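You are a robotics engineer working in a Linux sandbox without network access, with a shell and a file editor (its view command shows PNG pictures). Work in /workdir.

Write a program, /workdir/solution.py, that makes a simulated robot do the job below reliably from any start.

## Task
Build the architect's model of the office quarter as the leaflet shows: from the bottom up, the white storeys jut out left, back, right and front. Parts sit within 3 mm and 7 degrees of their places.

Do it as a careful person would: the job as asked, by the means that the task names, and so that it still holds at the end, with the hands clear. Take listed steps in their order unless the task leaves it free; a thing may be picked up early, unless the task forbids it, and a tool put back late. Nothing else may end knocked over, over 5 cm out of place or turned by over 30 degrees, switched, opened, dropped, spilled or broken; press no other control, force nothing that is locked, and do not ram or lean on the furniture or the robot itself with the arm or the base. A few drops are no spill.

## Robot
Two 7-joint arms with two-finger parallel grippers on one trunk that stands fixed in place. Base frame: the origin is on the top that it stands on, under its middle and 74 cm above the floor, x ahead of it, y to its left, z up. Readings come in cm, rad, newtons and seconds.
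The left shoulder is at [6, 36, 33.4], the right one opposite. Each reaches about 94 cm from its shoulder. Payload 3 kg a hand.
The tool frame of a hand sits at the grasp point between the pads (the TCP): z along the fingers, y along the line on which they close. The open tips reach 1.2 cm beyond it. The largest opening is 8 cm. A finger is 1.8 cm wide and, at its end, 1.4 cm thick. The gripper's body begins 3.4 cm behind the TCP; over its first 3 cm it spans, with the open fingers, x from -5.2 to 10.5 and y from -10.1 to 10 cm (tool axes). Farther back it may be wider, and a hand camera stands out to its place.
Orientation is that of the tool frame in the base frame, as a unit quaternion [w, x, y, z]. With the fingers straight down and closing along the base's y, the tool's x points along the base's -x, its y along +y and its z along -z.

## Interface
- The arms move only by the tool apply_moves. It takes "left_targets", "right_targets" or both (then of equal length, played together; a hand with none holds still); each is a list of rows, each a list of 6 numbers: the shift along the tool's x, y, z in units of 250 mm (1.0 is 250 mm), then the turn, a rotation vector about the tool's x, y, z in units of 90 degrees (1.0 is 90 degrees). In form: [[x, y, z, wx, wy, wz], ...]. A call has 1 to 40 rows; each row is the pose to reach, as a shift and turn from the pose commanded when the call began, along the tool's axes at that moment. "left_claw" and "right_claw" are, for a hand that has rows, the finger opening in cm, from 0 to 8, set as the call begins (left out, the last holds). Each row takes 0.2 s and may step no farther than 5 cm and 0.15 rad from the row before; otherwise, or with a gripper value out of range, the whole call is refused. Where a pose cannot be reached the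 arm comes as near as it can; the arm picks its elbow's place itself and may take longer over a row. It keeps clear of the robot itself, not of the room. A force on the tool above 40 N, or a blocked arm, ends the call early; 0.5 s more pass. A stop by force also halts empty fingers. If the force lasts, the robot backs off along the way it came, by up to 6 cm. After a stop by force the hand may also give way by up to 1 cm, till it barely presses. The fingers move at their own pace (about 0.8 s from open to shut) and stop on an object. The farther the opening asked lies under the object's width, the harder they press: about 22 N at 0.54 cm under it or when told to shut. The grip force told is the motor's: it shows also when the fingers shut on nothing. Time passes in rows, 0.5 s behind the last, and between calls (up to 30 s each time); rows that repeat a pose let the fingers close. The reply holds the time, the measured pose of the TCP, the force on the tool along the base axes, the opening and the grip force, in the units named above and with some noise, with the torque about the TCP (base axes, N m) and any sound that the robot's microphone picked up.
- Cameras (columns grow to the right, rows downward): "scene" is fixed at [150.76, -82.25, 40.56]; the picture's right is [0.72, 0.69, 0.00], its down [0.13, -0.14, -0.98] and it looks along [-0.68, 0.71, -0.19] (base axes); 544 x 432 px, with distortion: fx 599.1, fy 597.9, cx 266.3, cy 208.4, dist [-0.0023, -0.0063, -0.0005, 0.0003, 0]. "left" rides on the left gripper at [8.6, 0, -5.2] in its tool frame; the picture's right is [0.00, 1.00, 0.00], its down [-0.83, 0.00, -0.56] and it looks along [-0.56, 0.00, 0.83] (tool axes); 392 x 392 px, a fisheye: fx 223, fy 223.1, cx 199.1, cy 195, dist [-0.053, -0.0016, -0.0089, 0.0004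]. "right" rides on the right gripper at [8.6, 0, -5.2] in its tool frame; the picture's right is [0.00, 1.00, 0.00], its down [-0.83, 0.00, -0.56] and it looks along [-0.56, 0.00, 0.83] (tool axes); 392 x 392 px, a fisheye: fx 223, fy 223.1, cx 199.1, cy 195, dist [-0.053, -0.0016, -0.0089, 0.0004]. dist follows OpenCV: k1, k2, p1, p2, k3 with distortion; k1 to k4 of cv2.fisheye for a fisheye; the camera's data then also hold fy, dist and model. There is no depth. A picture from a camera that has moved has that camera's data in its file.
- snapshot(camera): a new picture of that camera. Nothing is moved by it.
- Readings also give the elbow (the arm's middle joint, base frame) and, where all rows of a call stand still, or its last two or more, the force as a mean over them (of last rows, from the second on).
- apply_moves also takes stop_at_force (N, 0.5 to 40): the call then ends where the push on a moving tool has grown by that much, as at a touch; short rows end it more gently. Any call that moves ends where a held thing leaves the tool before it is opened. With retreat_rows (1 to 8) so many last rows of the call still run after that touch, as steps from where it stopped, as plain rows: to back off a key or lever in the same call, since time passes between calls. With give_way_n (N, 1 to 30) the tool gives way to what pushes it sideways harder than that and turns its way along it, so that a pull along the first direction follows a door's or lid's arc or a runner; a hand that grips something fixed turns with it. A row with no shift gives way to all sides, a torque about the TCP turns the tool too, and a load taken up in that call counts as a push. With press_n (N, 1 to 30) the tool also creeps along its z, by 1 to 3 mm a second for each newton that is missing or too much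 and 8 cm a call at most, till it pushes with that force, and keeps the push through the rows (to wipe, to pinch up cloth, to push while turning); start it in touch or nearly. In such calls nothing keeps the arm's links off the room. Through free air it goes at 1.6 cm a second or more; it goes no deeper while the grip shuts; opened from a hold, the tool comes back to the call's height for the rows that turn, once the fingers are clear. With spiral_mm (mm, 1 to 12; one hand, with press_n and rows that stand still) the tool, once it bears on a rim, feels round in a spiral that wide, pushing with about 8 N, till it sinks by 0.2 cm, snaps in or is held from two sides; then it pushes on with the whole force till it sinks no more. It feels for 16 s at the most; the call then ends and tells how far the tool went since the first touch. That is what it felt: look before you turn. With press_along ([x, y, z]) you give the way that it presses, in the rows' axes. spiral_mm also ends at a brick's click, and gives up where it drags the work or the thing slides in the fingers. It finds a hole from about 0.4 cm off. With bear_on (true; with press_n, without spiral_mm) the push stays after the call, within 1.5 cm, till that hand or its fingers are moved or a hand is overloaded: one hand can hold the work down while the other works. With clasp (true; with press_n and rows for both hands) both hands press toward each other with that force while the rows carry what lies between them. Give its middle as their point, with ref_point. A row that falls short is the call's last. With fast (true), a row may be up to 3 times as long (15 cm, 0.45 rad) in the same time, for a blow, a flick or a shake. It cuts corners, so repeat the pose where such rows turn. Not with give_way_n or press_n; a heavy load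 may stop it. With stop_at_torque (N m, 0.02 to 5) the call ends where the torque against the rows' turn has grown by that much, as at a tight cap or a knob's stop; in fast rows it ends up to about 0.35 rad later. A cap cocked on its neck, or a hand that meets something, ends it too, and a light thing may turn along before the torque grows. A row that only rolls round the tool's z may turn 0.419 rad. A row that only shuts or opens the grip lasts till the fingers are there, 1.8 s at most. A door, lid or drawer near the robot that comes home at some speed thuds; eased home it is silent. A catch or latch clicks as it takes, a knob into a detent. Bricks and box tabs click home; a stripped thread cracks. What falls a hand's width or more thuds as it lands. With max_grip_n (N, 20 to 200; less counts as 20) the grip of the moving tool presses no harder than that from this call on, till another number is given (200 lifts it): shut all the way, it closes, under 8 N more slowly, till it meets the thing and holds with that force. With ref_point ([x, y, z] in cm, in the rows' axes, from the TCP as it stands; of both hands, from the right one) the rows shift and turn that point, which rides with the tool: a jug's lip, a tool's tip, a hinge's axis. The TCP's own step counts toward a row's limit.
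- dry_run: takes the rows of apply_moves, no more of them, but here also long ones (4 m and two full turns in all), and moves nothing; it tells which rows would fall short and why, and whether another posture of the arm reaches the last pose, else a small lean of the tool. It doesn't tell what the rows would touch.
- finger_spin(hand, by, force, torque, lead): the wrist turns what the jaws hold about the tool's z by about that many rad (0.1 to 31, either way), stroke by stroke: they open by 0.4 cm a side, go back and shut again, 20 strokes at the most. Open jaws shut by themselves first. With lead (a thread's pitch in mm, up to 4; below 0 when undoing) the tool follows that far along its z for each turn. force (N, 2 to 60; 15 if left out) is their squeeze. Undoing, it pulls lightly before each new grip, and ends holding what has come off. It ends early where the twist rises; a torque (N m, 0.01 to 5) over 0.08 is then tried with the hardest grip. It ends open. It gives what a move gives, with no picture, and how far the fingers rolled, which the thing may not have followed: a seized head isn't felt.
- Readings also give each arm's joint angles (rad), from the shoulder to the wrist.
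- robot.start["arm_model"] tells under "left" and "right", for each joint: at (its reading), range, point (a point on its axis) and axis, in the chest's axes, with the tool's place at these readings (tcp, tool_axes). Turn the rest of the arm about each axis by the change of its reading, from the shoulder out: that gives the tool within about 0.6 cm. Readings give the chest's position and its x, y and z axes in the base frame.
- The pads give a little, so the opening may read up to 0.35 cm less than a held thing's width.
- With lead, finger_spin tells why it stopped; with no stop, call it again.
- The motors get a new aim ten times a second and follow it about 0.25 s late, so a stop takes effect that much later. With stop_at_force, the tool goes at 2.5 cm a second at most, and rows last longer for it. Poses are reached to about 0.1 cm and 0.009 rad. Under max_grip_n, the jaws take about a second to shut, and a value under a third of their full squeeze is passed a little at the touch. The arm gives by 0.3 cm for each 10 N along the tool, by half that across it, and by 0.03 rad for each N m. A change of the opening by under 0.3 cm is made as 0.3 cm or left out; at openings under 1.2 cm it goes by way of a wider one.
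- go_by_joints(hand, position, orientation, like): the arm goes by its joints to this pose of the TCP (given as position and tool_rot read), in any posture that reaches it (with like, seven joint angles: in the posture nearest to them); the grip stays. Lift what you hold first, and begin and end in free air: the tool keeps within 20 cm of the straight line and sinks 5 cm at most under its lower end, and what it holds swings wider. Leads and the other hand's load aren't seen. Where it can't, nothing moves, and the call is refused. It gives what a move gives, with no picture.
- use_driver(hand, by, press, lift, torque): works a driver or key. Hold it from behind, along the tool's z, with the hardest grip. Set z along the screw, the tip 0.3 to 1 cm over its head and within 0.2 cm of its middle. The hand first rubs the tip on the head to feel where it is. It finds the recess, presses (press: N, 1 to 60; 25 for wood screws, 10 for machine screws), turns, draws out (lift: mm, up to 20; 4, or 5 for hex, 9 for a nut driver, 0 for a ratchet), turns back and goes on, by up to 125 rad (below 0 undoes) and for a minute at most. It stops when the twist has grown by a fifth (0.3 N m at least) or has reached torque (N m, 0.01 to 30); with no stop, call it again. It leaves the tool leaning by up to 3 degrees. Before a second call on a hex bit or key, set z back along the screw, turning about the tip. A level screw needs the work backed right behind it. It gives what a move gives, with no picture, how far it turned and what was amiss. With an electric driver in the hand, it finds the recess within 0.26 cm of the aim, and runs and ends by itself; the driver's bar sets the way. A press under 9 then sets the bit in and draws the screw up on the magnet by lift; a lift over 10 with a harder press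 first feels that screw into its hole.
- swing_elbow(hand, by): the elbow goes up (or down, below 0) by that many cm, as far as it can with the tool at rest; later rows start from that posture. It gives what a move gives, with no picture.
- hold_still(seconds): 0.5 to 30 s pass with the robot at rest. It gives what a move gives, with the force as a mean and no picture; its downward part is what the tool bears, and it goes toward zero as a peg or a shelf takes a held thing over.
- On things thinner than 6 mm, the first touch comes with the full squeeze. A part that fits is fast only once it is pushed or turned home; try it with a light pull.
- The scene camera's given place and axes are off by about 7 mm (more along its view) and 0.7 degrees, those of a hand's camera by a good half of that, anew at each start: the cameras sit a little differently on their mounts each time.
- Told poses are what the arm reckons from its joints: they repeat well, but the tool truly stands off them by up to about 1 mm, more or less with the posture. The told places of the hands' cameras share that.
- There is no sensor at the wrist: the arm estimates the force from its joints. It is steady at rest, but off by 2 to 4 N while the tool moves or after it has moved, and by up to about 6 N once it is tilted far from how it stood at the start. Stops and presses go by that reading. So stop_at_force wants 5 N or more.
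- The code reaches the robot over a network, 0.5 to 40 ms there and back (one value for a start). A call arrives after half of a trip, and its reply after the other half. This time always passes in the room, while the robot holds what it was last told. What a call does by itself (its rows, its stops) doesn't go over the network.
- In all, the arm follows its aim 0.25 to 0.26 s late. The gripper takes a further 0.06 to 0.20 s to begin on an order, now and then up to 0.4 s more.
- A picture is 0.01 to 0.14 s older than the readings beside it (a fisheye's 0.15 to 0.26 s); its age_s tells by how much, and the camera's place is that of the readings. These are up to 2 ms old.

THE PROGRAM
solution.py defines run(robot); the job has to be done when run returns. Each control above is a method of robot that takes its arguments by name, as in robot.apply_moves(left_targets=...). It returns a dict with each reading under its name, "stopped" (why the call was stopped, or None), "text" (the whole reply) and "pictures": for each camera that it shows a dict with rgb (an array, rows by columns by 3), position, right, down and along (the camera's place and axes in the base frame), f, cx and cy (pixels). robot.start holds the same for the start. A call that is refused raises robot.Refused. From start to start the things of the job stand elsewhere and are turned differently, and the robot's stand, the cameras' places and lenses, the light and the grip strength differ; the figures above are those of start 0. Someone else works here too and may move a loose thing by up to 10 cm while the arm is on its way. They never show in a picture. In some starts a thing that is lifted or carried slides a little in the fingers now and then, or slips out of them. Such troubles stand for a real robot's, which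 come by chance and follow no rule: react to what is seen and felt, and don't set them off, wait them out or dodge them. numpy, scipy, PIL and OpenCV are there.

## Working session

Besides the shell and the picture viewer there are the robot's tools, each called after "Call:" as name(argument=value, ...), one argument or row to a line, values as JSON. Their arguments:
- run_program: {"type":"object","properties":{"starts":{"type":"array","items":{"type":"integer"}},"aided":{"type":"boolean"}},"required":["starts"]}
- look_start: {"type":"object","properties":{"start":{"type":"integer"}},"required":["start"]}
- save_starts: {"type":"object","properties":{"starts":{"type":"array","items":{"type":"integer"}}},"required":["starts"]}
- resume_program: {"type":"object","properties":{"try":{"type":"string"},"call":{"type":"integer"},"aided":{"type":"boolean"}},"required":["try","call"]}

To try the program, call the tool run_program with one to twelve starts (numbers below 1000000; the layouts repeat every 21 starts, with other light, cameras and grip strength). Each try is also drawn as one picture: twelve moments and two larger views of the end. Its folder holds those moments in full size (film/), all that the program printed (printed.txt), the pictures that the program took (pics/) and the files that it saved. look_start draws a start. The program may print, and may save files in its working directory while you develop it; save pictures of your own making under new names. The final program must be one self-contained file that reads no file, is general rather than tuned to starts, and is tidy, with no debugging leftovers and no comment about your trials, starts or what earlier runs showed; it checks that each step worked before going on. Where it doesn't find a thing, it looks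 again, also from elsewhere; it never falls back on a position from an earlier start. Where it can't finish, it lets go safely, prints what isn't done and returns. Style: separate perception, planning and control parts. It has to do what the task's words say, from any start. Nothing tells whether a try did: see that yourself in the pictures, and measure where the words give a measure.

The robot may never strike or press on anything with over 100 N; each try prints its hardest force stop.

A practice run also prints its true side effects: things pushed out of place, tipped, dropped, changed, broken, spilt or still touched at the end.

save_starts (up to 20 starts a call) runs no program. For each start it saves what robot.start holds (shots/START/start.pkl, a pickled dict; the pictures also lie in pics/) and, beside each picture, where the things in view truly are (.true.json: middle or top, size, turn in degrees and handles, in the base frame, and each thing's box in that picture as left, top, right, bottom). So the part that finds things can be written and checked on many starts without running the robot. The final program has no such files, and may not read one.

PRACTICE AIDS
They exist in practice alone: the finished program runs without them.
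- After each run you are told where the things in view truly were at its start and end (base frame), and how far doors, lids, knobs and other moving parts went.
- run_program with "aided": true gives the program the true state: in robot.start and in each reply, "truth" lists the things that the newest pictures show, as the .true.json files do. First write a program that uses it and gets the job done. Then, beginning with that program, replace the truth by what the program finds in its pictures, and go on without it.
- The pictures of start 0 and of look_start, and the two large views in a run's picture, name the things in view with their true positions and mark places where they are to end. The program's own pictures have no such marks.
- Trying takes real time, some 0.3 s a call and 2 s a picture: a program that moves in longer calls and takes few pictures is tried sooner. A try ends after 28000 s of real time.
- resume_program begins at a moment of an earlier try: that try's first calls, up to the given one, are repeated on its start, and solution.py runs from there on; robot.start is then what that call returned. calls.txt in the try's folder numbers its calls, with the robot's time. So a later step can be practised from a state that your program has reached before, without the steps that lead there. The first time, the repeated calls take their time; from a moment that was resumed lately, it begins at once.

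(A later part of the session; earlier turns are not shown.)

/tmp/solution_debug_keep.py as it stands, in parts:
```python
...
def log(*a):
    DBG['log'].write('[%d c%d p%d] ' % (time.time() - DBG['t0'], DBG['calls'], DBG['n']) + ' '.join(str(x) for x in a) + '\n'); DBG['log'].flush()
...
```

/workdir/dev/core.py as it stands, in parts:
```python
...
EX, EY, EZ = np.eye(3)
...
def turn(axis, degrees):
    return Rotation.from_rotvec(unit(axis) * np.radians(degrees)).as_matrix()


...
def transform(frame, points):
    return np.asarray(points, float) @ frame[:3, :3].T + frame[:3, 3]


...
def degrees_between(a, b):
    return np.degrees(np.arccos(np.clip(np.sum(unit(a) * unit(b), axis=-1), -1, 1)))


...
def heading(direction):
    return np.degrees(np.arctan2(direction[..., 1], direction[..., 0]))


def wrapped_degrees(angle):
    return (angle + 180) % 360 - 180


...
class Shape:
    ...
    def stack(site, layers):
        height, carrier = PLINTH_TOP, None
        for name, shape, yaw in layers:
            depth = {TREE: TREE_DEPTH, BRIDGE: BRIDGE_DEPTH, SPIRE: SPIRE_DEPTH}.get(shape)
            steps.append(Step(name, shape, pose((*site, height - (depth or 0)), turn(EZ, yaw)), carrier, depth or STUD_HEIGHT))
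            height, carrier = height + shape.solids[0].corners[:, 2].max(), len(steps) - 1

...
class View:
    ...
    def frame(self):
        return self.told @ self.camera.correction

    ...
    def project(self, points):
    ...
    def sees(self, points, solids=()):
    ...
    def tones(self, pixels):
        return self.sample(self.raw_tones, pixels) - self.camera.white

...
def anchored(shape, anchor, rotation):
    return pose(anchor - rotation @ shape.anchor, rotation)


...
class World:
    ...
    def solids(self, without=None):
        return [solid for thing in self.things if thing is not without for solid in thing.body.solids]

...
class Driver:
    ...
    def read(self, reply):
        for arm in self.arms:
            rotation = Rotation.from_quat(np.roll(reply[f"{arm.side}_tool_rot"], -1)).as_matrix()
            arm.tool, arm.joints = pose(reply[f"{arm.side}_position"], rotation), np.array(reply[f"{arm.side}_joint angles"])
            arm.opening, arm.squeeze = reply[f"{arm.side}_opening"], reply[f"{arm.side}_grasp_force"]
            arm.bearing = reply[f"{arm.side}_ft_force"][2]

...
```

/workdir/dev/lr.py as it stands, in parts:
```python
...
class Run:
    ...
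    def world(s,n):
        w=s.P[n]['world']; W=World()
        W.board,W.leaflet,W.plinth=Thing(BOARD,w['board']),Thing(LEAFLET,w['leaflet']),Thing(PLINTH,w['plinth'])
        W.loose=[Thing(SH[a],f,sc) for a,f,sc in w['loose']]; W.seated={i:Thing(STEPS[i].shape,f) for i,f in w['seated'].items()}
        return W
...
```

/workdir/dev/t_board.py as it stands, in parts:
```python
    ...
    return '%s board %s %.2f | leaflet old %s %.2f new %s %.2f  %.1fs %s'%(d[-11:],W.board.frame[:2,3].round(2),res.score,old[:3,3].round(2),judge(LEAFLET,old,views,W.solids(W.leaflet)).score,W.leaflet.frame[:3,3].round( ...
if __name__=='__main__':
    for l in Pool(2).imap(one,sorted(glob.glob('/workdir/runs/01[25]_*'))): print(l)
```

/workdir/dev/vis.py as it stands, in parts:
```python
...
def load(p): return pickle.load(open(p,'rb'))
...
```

View /tmp/a.png

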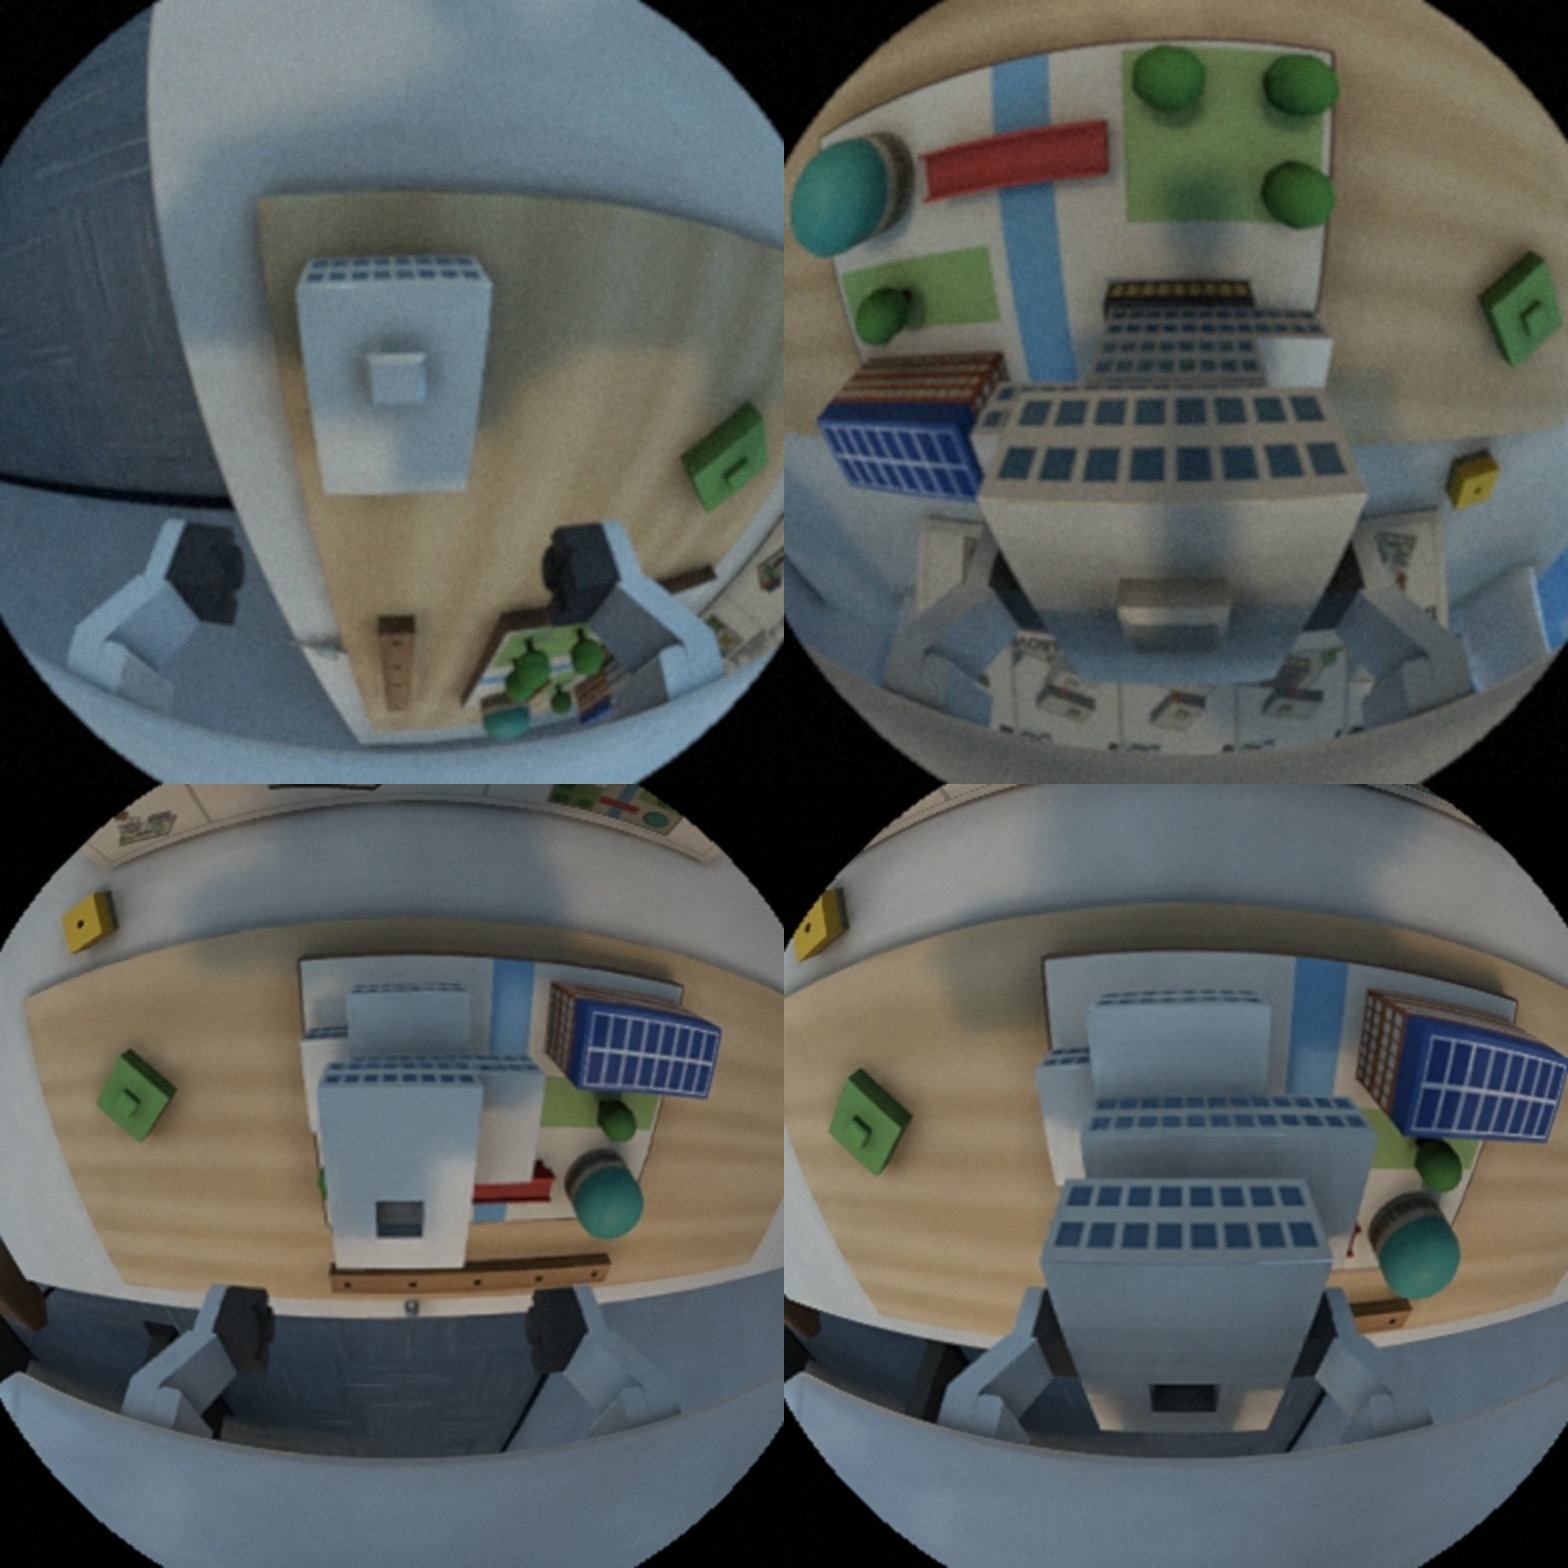

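```bash
cd /workdir; sed -n '/^def make_block/,/^def make_tree/p' src/2_kit.py; sed -n '/^def colour_tones/,/^def finger_solids/p;/^class View/,/def project/p;/def sample/,/def novelty/p' src/3_perception.py
```

```text
def make_block(name, size, paint, symmetry, stud=STUD, socket=STUD, windows=None, jut=0.0):
    """A block with its socket at the origin; it juts out along x by so much more than the other way.

    Its windows are given as the height that they fill, the number of rows and their paint.
    """
    shape = Shape(name, symmetry)
    half = np.array(size[:2]) / 2
    low, high = (jut / 2 - half[0], -half[1], 0), (jut / 2 + half[0], half[1], size[2])
    shape.add_box(low, high, paint, glazed=windows[0] if windows else 0)
    if windows:
        shape.add_windows((jut / 2, 0, 0), half, *windows, paint)
    shape.add_socket(np.add(socket, 0.07), paint)
    if stud:
        shape.add_stud((0, 0, size[2]), stud, paint)
    for axis, closing in enumerate(np.eye(3)):
        offsets = [[0] if other in (axis, 2) else [step for step in (0, -1.2, 1.2, -2.4, 2.4) if abs(step) < half[other] - 0.4]
                   for other in range(3)]
        shape.grips += [Grip(shape.solids[0].centre + offset, closing, size[axis], 0.4 * np.linalg.norm(offset) + (axis == 2), (0, 0.4, 0.8))
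                        for offset in itertools.product(*offsets) if size[axis] < 7]
    return shape


def make_storey():
    return make_block("storey", (7.6, 5, 2.4), "white", 1, windows=(2.4, 2, "glass"), jut=2.6).finish()


def make_lobby():
    return make_block("lobby block", (5.6, 5.6, 2.2), "slate", 4, windows=(2.2, 1, "lit")).finish()


def make_garden():
    return make_block("roof garden", (5, 5, 1.6), "green", 4).finish()


def make_top():
    shape = make_block("tower top", (3.4, 3.4, 2.4), "yellow", 4, stud=None, windows=(1.2, 1, "glass"))
    shape.add_disc((0, 0, 2.4), HOLE_RADIUS, "hole", "yellow")
    return shape.finish()


def make_wing():
    return make_block("wing floor", (9, 4.4, 2), "orange", 2, LONG_STUD, LONG_STUD, (2, 2, "pane")).finish()


def make_roof():
    shape = make_block("solar roof", (9, 4.4, 1.5), "navy", 2, None, LONG_STUD)
    shape.spot_rows = [(point, normal, paint) for point, normal, paint in shape.spot_rows if normal[2] < 1]
    shape.add_panel((0, 0, 1.5), EX * 4.0, EY * 0.17, "wire", "cell", ends=False)
    shape.add_spots([(1.04 * (cell - 3.5), y, 1.5) for cell in range(8) for y in (-0.9, 0.9)], EZ, "cell")
    shape.add_spots([(1.04 * line, 0, 1.5) for line in range(-3, 4)], EZ, "wire")
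    return shape.finish("navy")


def make_hall():
    shape = Shape("round hall", 0)
    shape.add_round([(2.5, 0), (2.5, 2.2)], "cream")
    shape.add_rim(2.5, 2.2, "cream", "cream")
    shape.add_stud((0, 0, 2.2), 0.75, "cream")
    shape.add_socket(0.82, "cream")
    shape.grips = [Grip((0, 0, 1.1), None, 5.0, 0, (0, 0.4, 0.8))]
    return shape.finish()


def make_dome():
    shape = Shape("dome", 0)
    shape.add_round([(2.5, 0), (2.5, 0.9), (2.45, 1.35), (2.28, 1.85), (1.94, 2.32), (1.44, 2.68), (0.78, 2.92),
                     (0.05, 3.0)], "teal")
    shape.add_socket(0.82, "teal")
    shape.grips = [Grip((0, 0, 0.75), None, 5.0, 0, (0, 0.4, 0.6))]
    return shape.finish()


def make_bridge():
    shape = Shape("footbridge", 2, 0.3)
    shape.add_box((-3.6, -1, 2.0), (3.6, 1, 2.8), "red")
    for side in (-1, 1):
        shape.add_box((side * 2.6 - 0.6, -1, 0.15), (side * 2.6 + 0.6, 1, 2.0), "red")
        shape.solids.append(Solid.box((side * 2.6 - 0.45, -0.85, 0), (side * 2.6 + 0.45, 0.85, 0.15)))
        shape.add_box((-3.6, side * 0.9 - 0.1, 2.8), (3.6, side * 0.9 + 0.1, 3.3), "red")
        shape.grips += [Grip((side * 1.3, 0, 2.5), EY, 2.0, 0.6, (0, 0.4)), Grip((side * 2.6, 0, 2.3), EY, 2.0, 1.2, (0, 0.4)),
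                        Grip((side * 2.6, 0, 1.65), EZ, 3.3, 2.0, (0.2, 0.7)), Grip((side * 0.7, 0, 2.65), EZ, 1.3, 2.0, (0.2, 0.7))]
    shape.grips += [Grip((0, 0, 2.5), EY, 2.0, 0, (0, 0.4)), Grip((0, 0, 2.5), EX, 7.2, 2.0, (0, 0.4, 0.7))]
    return shape.finish()


def make_tree():
def colour_tones(rgb):
    """Brightness, warmth and greenness on a log scale, where a change of light is only a shift."""
    return np.log(np.asarray(rgb, np.float32) + 8) @ TONE_AXES.T


def paint_match(tones, paints):
    """How well tones agree with paints, from 0 to 1. Being darker counts less, as shade does that."""
    errors = (tones - PAINT_TONES[paints]) / PAINT_SPREADS[paints]
    errors[..., 0] = np.maximum(errors[..., 0], 0.65 * errors[..., 0])
    return np.exp(-0.5 * np.sum(errors ** 2, -1))


def finger_solids(opening, margin=0.0):
class View:
    """One picture of a hand camera, with its lens and the hand's own outline."""

    def __init__(self, picture, camera, tool, opening):
        self.camera, self.tool = camera, tool
        self.rgb = cv2.GaussianBlur(picture["rgb"].astype(np.float32), (0, 0), 0.6)
        self.raw_tones = colour_tones(cv2.GaussianBlur(self.rgb, (0, 0), 0.5))
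        self.focal = np.array([picture["f"], picture["fy"]])
        self.middle = np.array([picture["cx"], picture["cy"]])
        self.distortion = np.asarray(picture["dist"], float)
        axes = Rotation.from_matrix(np.c_[picture["right"], picture["down"], picture["along"]]).as_matrix()
        self.told = pose(tool[:3, 3], axes @ CAMERA_MOUNT[:3, :3].T) @ CAMERA_MOUNT
        own = finger_solids(opening, 0.12) + [Solid.box((-2.6, -10.3, -10), (2.6, 10.3, -3.25))]
        self.blockers = [solid.placed(tool) for solid in own]
        self.paint_maps = {}
        if camera.white is None:
            pixels = self.raw_tones[40:250, 60:330].reshape(-1, 3)
            camera.white = np.median(pixels[pixels[:, 0] > np.percentile(pixels[:, 0], 80)], axis=0)

    @property
    def frame(self):
        return self.told @ self.camera.correction

    @property
    def eye(self):
        return self.frame[:3, 3]

    def project(self, points):
    def sample(image, pixels):
        pixels = pixels.astype(np.float32)
        return cv2.remap(image, pixels[..., 0], pixels[..., 1], cv2.INTER_LINEAR, borderMode=cv2.BORDER_REPLICATE)

    def tones(self, pixels):
        return self.sample(self.raw_tones, pixels) - self.camera.white

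    @cached_property
    def edge_field(self):
        """Edge clarity per pixel, and the cosine and sine of twice the edge normal's angle."""
        dx, dy = (cv2.Sobel(self.rgb, -1, *order, ksize=1) for order in ((1, 0), (0, 1)))
        xx, yy, xy = (dx * dx).sum(2), (dy * dy).sum(2), (dx * dy).sum(2)
        square = (xx + yy) / (0.03 * self.rgb.sum(2) + 5) ** 2
        return square / (square + 1), (xx - yy) / (xx + yy + 1e-6), 2 * xy / (xx + yy + 1e-6)

    @cached_property
    def edge_maps(self):
        """How clear an edge lies near each pixel, for each of several directions."""
        clarity, cosine, sine = self.edge_field
        maps = [clarity * (cosine * np.cos(angle) + sine * np.sin(angle)).clip(0) ** 2
                for angle in np.arange(EDGE_DIRECTIONS, dtype=np.float32) * 2 * np.pi / EDGE_DIRECTIONS]
        return np.array([255 * cv2.GaussianBlur(cv2.dilate(m, np.ones((2, 2))), (0, 0), 1.0) for m in maps], np.uint8)

    def paint_map(self, paint):
        if paint not in self.paint_maps:
            self.paint_maps[paint] = (255 * np.sqrt(paint_match(self.raw_tones - self.camera.white, paint))).astype(np.uint8)
        return self.paint_maps[paint]

    def novelty(self, things):
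```

```bash
cd /workdir/dev; cat > t_mark.py <<'EOF'
from lr import *
from multiprocessing import Pool
def patch(view,frame,centre,solids):
    g=np.stack(np.meshgrid(np.linspace(-1.2,1.2,17),np.linspace(-1.2,1.2,17),[0]),-1)[:,:,0]+centre
    pts=transform(frame,g.reshape(-1,3))
    if view.sees(pts[::6],solids).mean()<0.9: return None
    return view.tones(view.project(pts).reshape(17,17,2))[...,0]
def one(d):
    r=Run(d); out=[]
    for n,p in enumerate(r.P):
        if not p['truth'] or p['world']['plinth'] is None or n+1>=len(r.P): continue
        if 'survey' in p['caller']: W=r.world(max(k for k,q in enumerate(r.P) if 'survey' in q['caller'])+1)
        else: W=r.world(n+1)
        view=None
        for t in W.loose:
            if t.shape.name not in('storey','lobby block','roof garden','tower top','wing floor','round hall','solar roof') or abs(t.frame[2,2])<0.7: continue
            T=min([x for x in p['truth'] if t.shape.name in x['name']],key=lambda x:np.linalg.norm(t.centre-x['centre']),default=None)
            if T is None or np.linalg.norm(t.centre-T['centre'])>1.0: continue
            view=view or r.view(n)
            dist=np.linalg.norm(view.eye-t.centre); steep=degrees_between(view.eye-t.centre,EZ)
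            if dist>30 or steep>55: continue
            f=t.frame
            if f[2,2]<0: f=f@anchored(t.shape,t.shape.anchor,turn(EX,180))
            h=2*t.shape.anchor[2]
            a=patch(view,f,(0,0,h),W.solids(t)); b=patch(view,f,(2.6,0,h),W.solids(t)) if t.shape.name=='storey' else a
            if a is None or b is None: continue
            if t.shape.name=='storey' and T['tilt']<90 and abs(wrapped_degrees(heading(f[:3,0])-T['yaw']))>90: a,b=b,a
            out.append(dict(run=d[-11:],n=n,shape=t.shape.name,up=T['tilt']<90,dist=dist,steep=steep,a=a,b=b,caller=p['caller'][-1],key=tuple(np.round(T['centre']))))
    return out
if __name__=='__main__':
    O=sum(Pool(2).map(one,sorted(glob.glob('/workdir/runs/01[257]_*'))),[]); pickle.dump(O,open('/tmp/mark.pkl','wb')); print(len(O))
EOF
time OMP_NUM_THREADS=1 python3 t_mark.py; cat > t_x.py <<'EOF'
from lr import *
O=pickle.load(open('/tmp/mark.pkl','rb'))
def busy(a):
    a=cv2.GaussianBlur(a,(0,0),0.7)
    return np.sqrt(np.mean(np.diff(a,2,0)[:,1:-1]**2)+np.mean(np.diff(a,2,1)[1:-1]**2))
def dark(a):
    m=np.ones((17,17),bool); m[1:-1,1:-1]=0
    return a[5:12,5:12].mean()-np.median(a[m])
S=[o for o in O if o['shape']=='storey' and o['up']]
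q=np.array([np.log(busy(o['a'])/busy(o['b'])) for o in S]); print(len(S),np.percentile(q,[0,0.5,1,2,5,25,50,90]).round(2))
for k in np.argsort(q)[:10]: o=S[k]; print(o['run'],o['n'],o['caller'],round(o['dist']),round(o['steep']),q[k].round(2))
for s in {o['shape'] for o in O}:
    for up in (1,0):
        q=[dark(o['a'] if up or busy(o['a'])>=busy(o['b']) else o['b']) for o in O if o['shape']==s and o['up']==up]
        if q: print(s,up,len(q),np.percentile(q,[0,1,5,50,95,99,100]).round(2))
EOF
python3 t_x.py
```

```text
5203
1958 [0.31 1.39 1.59 1.73 1.95 2.33 2.57 3.01]
/012_start9 79 hand_over 26 32 0.31
017_start57 46 sight_seat 21 51 0.42
017_start51 95 hand_over 25 31 0.62
015_start31 172 look 29 47 0.65
017_start53 102 hand_over 24 24 1.19
012_start13 88 hand_over 24 23 1.23
015_start21 88 take 24 54 1.28
015_start38 10 look 21 7 1.33
017_start49 64 take 27 52 1.36
017_start53 90 hand_over 24 23 1.38
storey 1 1958 [-0.65 -0.4  -0.27 -0.    0.13  0.14  0.15]
storey 0 4 [-0.83 -0.83 -0.83 -0.78 -0.62 -0.6  -0.59]
wing floor 1 444 [-0.4  -0.25 -0.16  0.13  0.22  0.24  0.24]
roof garden 1 1131 [-0.67 -0.5  -0.39 -0.05  0.12  0.14  0.19]
solar roof 1 288 [-0.03 -0.01  0.01  0.05  0.18  0.25  0.29]
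round hall 1 385 [-0.52 -0.42 -0.29 -0.06  0.09  0.12  0.14]
lobby block 1 545 [-0.82 -0.71 -0.54 -0.08  0.13  0.17  0.18]
tower top 1 448 [-0.46 -0.44 -0.41 -0.31 -0.22 -0.17 -0.14]
real	0m35.611s
user	0m58.129s
sys	0m4.367s
```

```bash
cd /workdir/dev; python3 - <<'EOF'
s=open('t_mark.py').read()
s=s.replace("out.append(dict(","end=2.6*(t.shape.name=='storey' and (T['tilt']<90 and abs(wrapped_degrees(heading(f[:3,0])-T['yaw']))>90 or T['tilt']>90 and b.std()>a.std())); top=patch(view,f,(end,0,h+0.7*(t.shape.name not in('tower top','solar roof'))),[]); out.append(dict(top=top,")
open('t_mark.py','w').write(s)
EOF
OMP_NUM_THREADS=1 python3 t_mark.py; cat > t_x.py <<'EOF'
from lr import *
O=[o for o in pickle.load(open('/tmp/mark.pkl','rb')) if o['top'] is not None]
def dark(o):
    a=o['a'] if o['up'] or o['a'].std()>o['b'].std() else o['b']
    m=np.ones((17,17),bool); m[1:-1,1:-1]=0
    return np.percentile(o['top'][5:12,5:12],75)-np.percentile(a[m],30)
for s in {o['shape'] for o in O}:
    for up in (1,0):
        q=[dark(o) for o in O if o['shape']==s and o['up']==up]
        if q: print(s,up,len(q),np.percentile(q,[0,1,5,50,95,99,100]).round(2))
print([(o['run'],o['n'],round(o['steep']),round(float(dark(o)),2)) for o in O if not o['up']])
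EOF
python3 t_x.py; grep -l "tilt 1[2-8][0-9]/" ../runs/01*/log.txt; grep -h "tilt 1[2-8][0-9]/" ../runs/01*/log.txt | grep -v storey | cut -c1-100 | head
```

```text
5203
round hall 1 360 [0.04 0.05 0.06 0.1  0.16 0.25 0.35]
wing floor 1 437 [0.11 0.12 0.14 0.22 0.34 0.39 0.43]
lobby block 1 517 [0.05 0.07 0.08 0.13 0.21 0.26 0.38]
roof garden 1 1086 [0.06 0.08 0.1  0.15 0.21 0.28 0.35]
tower top 1 448 [-0.09 -0.06 -0.05 -0.01  0.03  0.07  0.14]
solar roof 1 288 [0.18 0.2  0.22 0.3  0.56 0.65 0.68]
storey 1 1908 [0.04 0.07 0.09 0.14 0.19 0.23 1.02]
storey 0 4 [-0.12 -0.11 -0.09  0.12  0.17  0.17  0.17]
[('017_start49', 132, 37, -0.12), ('017_start49', 140, 48, 0.09), ('017_start49', 143, 50, 0.17), ('017_start49', 150, 36, 0.15)]
../runs/017_start49/log.txt
      0.44 [55.88  7.11  6.09] lean 40.9 yaw -169.8 truth d [-0.38 -0.06  0.62] tilt 139/40.9 dyaw -
      0.40 [55.81  7.12  6.09] lean 41.2 yaw -170.1 truth d [-0.46 -0.03  0.6 ] tilt 139/41.2 dyaw 1
```

```bash
cd /workdir/dev; cat > t_x.py <<'EOF'
from lr import *
O=pickle.load(open('/tmp/mark.pkl','rb'))
def dark(o):
    a=o['a'] if o['up'] or o['a'].std()>o['b'].std() else o['b']
    m=np.ones((17,17),bool); m[1:-1,1:-1]=0
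    return np.percentile(a[4:13,4:13],80)-np.percentile(a[m],40)
for s in {o['shape'] for o in O}:
    for up in (1,0):
        q=[dark(o) for o in O if o['shape']==s and o['up']==up]
        if q: print(s,up,len(q),np.percentile(q,[0,1,5,50,95,99,100]).round(2))
print([(o['run'],o['n'],round(o['steep']),round(float(dark(o)),2)) for o in O if not o['up']])
EOF
python3 t_x.py
```

```text
round hall 1 385 [-0.24 -0.15 -0.01  0.08  0.13  0.17  0.22]
roof garden 1 1131 [-0.17 -0.08  0.01  0.12  0.17  0.2   0.32]
solar roof 1 288 [0.15 0.16 0.18 0.26 0.54 0.61 0.65]
lobby block 1 545 [-0.54 -0.3  -0.08  0.1   0.17  0.24  0.28]
storey 1 1958 [-0.21 -0.05  0.02  0.11  0.16  0.18  0.64]
storey 0 4 [-0.75 -0.74 -0.73 -0.56 -0.36 -0.33 -0.33]
wing floor 1 444 [-0.27  0.09  0.12  0.2   0.27  0.31  0.35]
tower top 1 448 [-0.05 -0.02 -0.01  0.01  0.05  0.08  0.16]
[('017_start49', 132, 37, -0.6), ('017_start49', 140, 48, -0.53), ('017_start49', 143, 50, -0.75), ('017_start49', 150, 36, -0.33)]
```

```bash
cd /workdir; cat dev/seats.py; python3 dev/seats.py 017_ | cut -c1-250; grep -n "^[A-Z_, ]* = \|^KIT\|^STEPS" src/2_kit.py; sed -n '/^def grid/,/^def [a-z_]*(/p' src/1_geometry.py
```

```text
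import glob,re,sys
from collections import defaultdict
S=defaultdict(list); N=defaultdict(int)
for d in sorted(glob.glob('/workdir/runs/'+sys.argv[1]+'*'),key=lambda s:int(s.split('start')[1])):
    cur=None; ev=[]
    def flush():
        if cur and ev:
            N[cur]+=1
            if len([e for e in ev if e[0] in '-0123456789'])>1 or any(e[0] in 'PHX' for e in ev): S[cur].append(d.split('start')[1]+':'+','.join(ev))
    nf=0
    for l in open(d+'/log.txt'):
        if '==== ' in l:
            flush(); ev=[]; m=re.search(r'==== step \d+ (.*)',l); cur=m and re.sub(r' \d| jutting.*','',m[1])
        elif ' feel ' in l and 'load' in l: nf+=1
        elif ' lower ' in l: ev.append(l.split('lower')[1].split()[0]+'p'*(nf>1)+'s'*('spiral' in l)); nf=0; ev[-1]=ev[-1]
        elif 'held' in l or 'closed' in l: nf=0
        elif 'stands_home False' in l: ev.append('H')
        elif 'TROUBLE' in l and ev: ev.append('X')
        elif 'INSPECT' in l and ev: ev.append('i')
        elif 'confirm' in l and 'False' in l and ev and ev[-1]=='i': ev.append('Xbad'+l.split('False')[1].strip().split()[0][1:])
    flush()
for k in N: print(k,N[k],' '.join(S[k]))
lower wing floor 12 42:0.53p,-0.05p,wing
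upper wing floor 12 50:0.71,-0.04
solar roof 12 
round hall 12 
dome 12 
footbridge 12 
tree 59 42:0.83,-0.23s,i,Xbad0.38 42:-0.05,i,Xbad0.38 42:1.10,-0.12s,H,-0.06s 45:0.87,-0.07s 46:1.10,-0.00s 49:1.10,-0.00s 51:-0.05,i,Xbad0.4 51:1.10,-0.00ps,H,-0.00ps,i,Xbad0. 51:-0.07,i,Xbad0.44 51:1.10,-0.02s 52:1.10,-0.03s,i,Xbad0.3 52:-0.08,i,Xb
lobby block 12 49:0.56p,0.00 51:0.52p,0.51p,0.04s
storey 50 49:0.78,0.77,-0.33ps,i,Xbad0.91,i 49:0.75,0.71,-0.35ps,i,Xbad1.7,i 49:0.79,0.79,0.75s,0.77s,0.80,0.78,0.78,0.80,0.76,0.78,X
roof garden 11 
tower top 11 
spire 11 
6:PAINTS = {
18:PAINT_INDEX = {name: index for index, name in enumerate(PAINTS)}
19:UNKNOWN_PAINT = -1
174:STUD_HEIGHT = 0.7
175:STUD, LONG_STUD = (0.75, 0.75), (2.5, 0.75)
176:BOARD_TOP, RACK_TOP, PLINTH_TOP = 0.9, 2.4, 1.8
177:TOWER_SITE, WING_SITE, HALL_SITE, BRIDGE_SITE = (-6.0, 3.5), (6.8, 6.0), (7.8, -5.5), (0.0, -5.0)
178:TREE_SITES = [(7.0, 0.4), (-10.0, -7.4), (-10.0, -3.4), (-5.8, -7.4)]
179:PEG_RADIUS, HOLE_RADIUS = 0.27, 0.3
180:PEG_TIP = [(0.14, 0), (0.23, 0.14), (PEG_RADIUS, 0.35)]
181:TREE_DEPTH, BRIDGE_DEPTH, SPIRE_DEPTH = 1.1, 1.1, 0.9
182:LEAFLET_LEAN, LEAFLET_FOOT = turn(EX, -30), 0.68
357:BOARD, LEAFLET = make_board(), make_leaflet()
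358:PLINTH, WING, ROOF, HALL, DOME = make_plinth(), make_wing(), make_roof(), make_hall(), make_dome()
359:BRIDGE, TREE, LOBBY, STOREY = make_bridge(), make_tree(), make_lobby(), make_storey()
360:GARDEN, TOP, SPIRE = make_garden(), make_top(), make_spire()
388:STEPS = leaflet_steps()
391:KIT = {shape: sum(step.shape is shape for step in STEPS)
def grid(middle, reach, step):
    """Points on a level square, or rectangle, about a middle."""
    xs, ys = (np.arange(-int(half / step + 0.5), int(half / step + 0.5) + 1) * step for half in np.broadcast_to(reach, 2))
    return np.array([(x, y, 0) for x in xs for y in ys]) + middle


def block_of_points(middle, reach, top):
```

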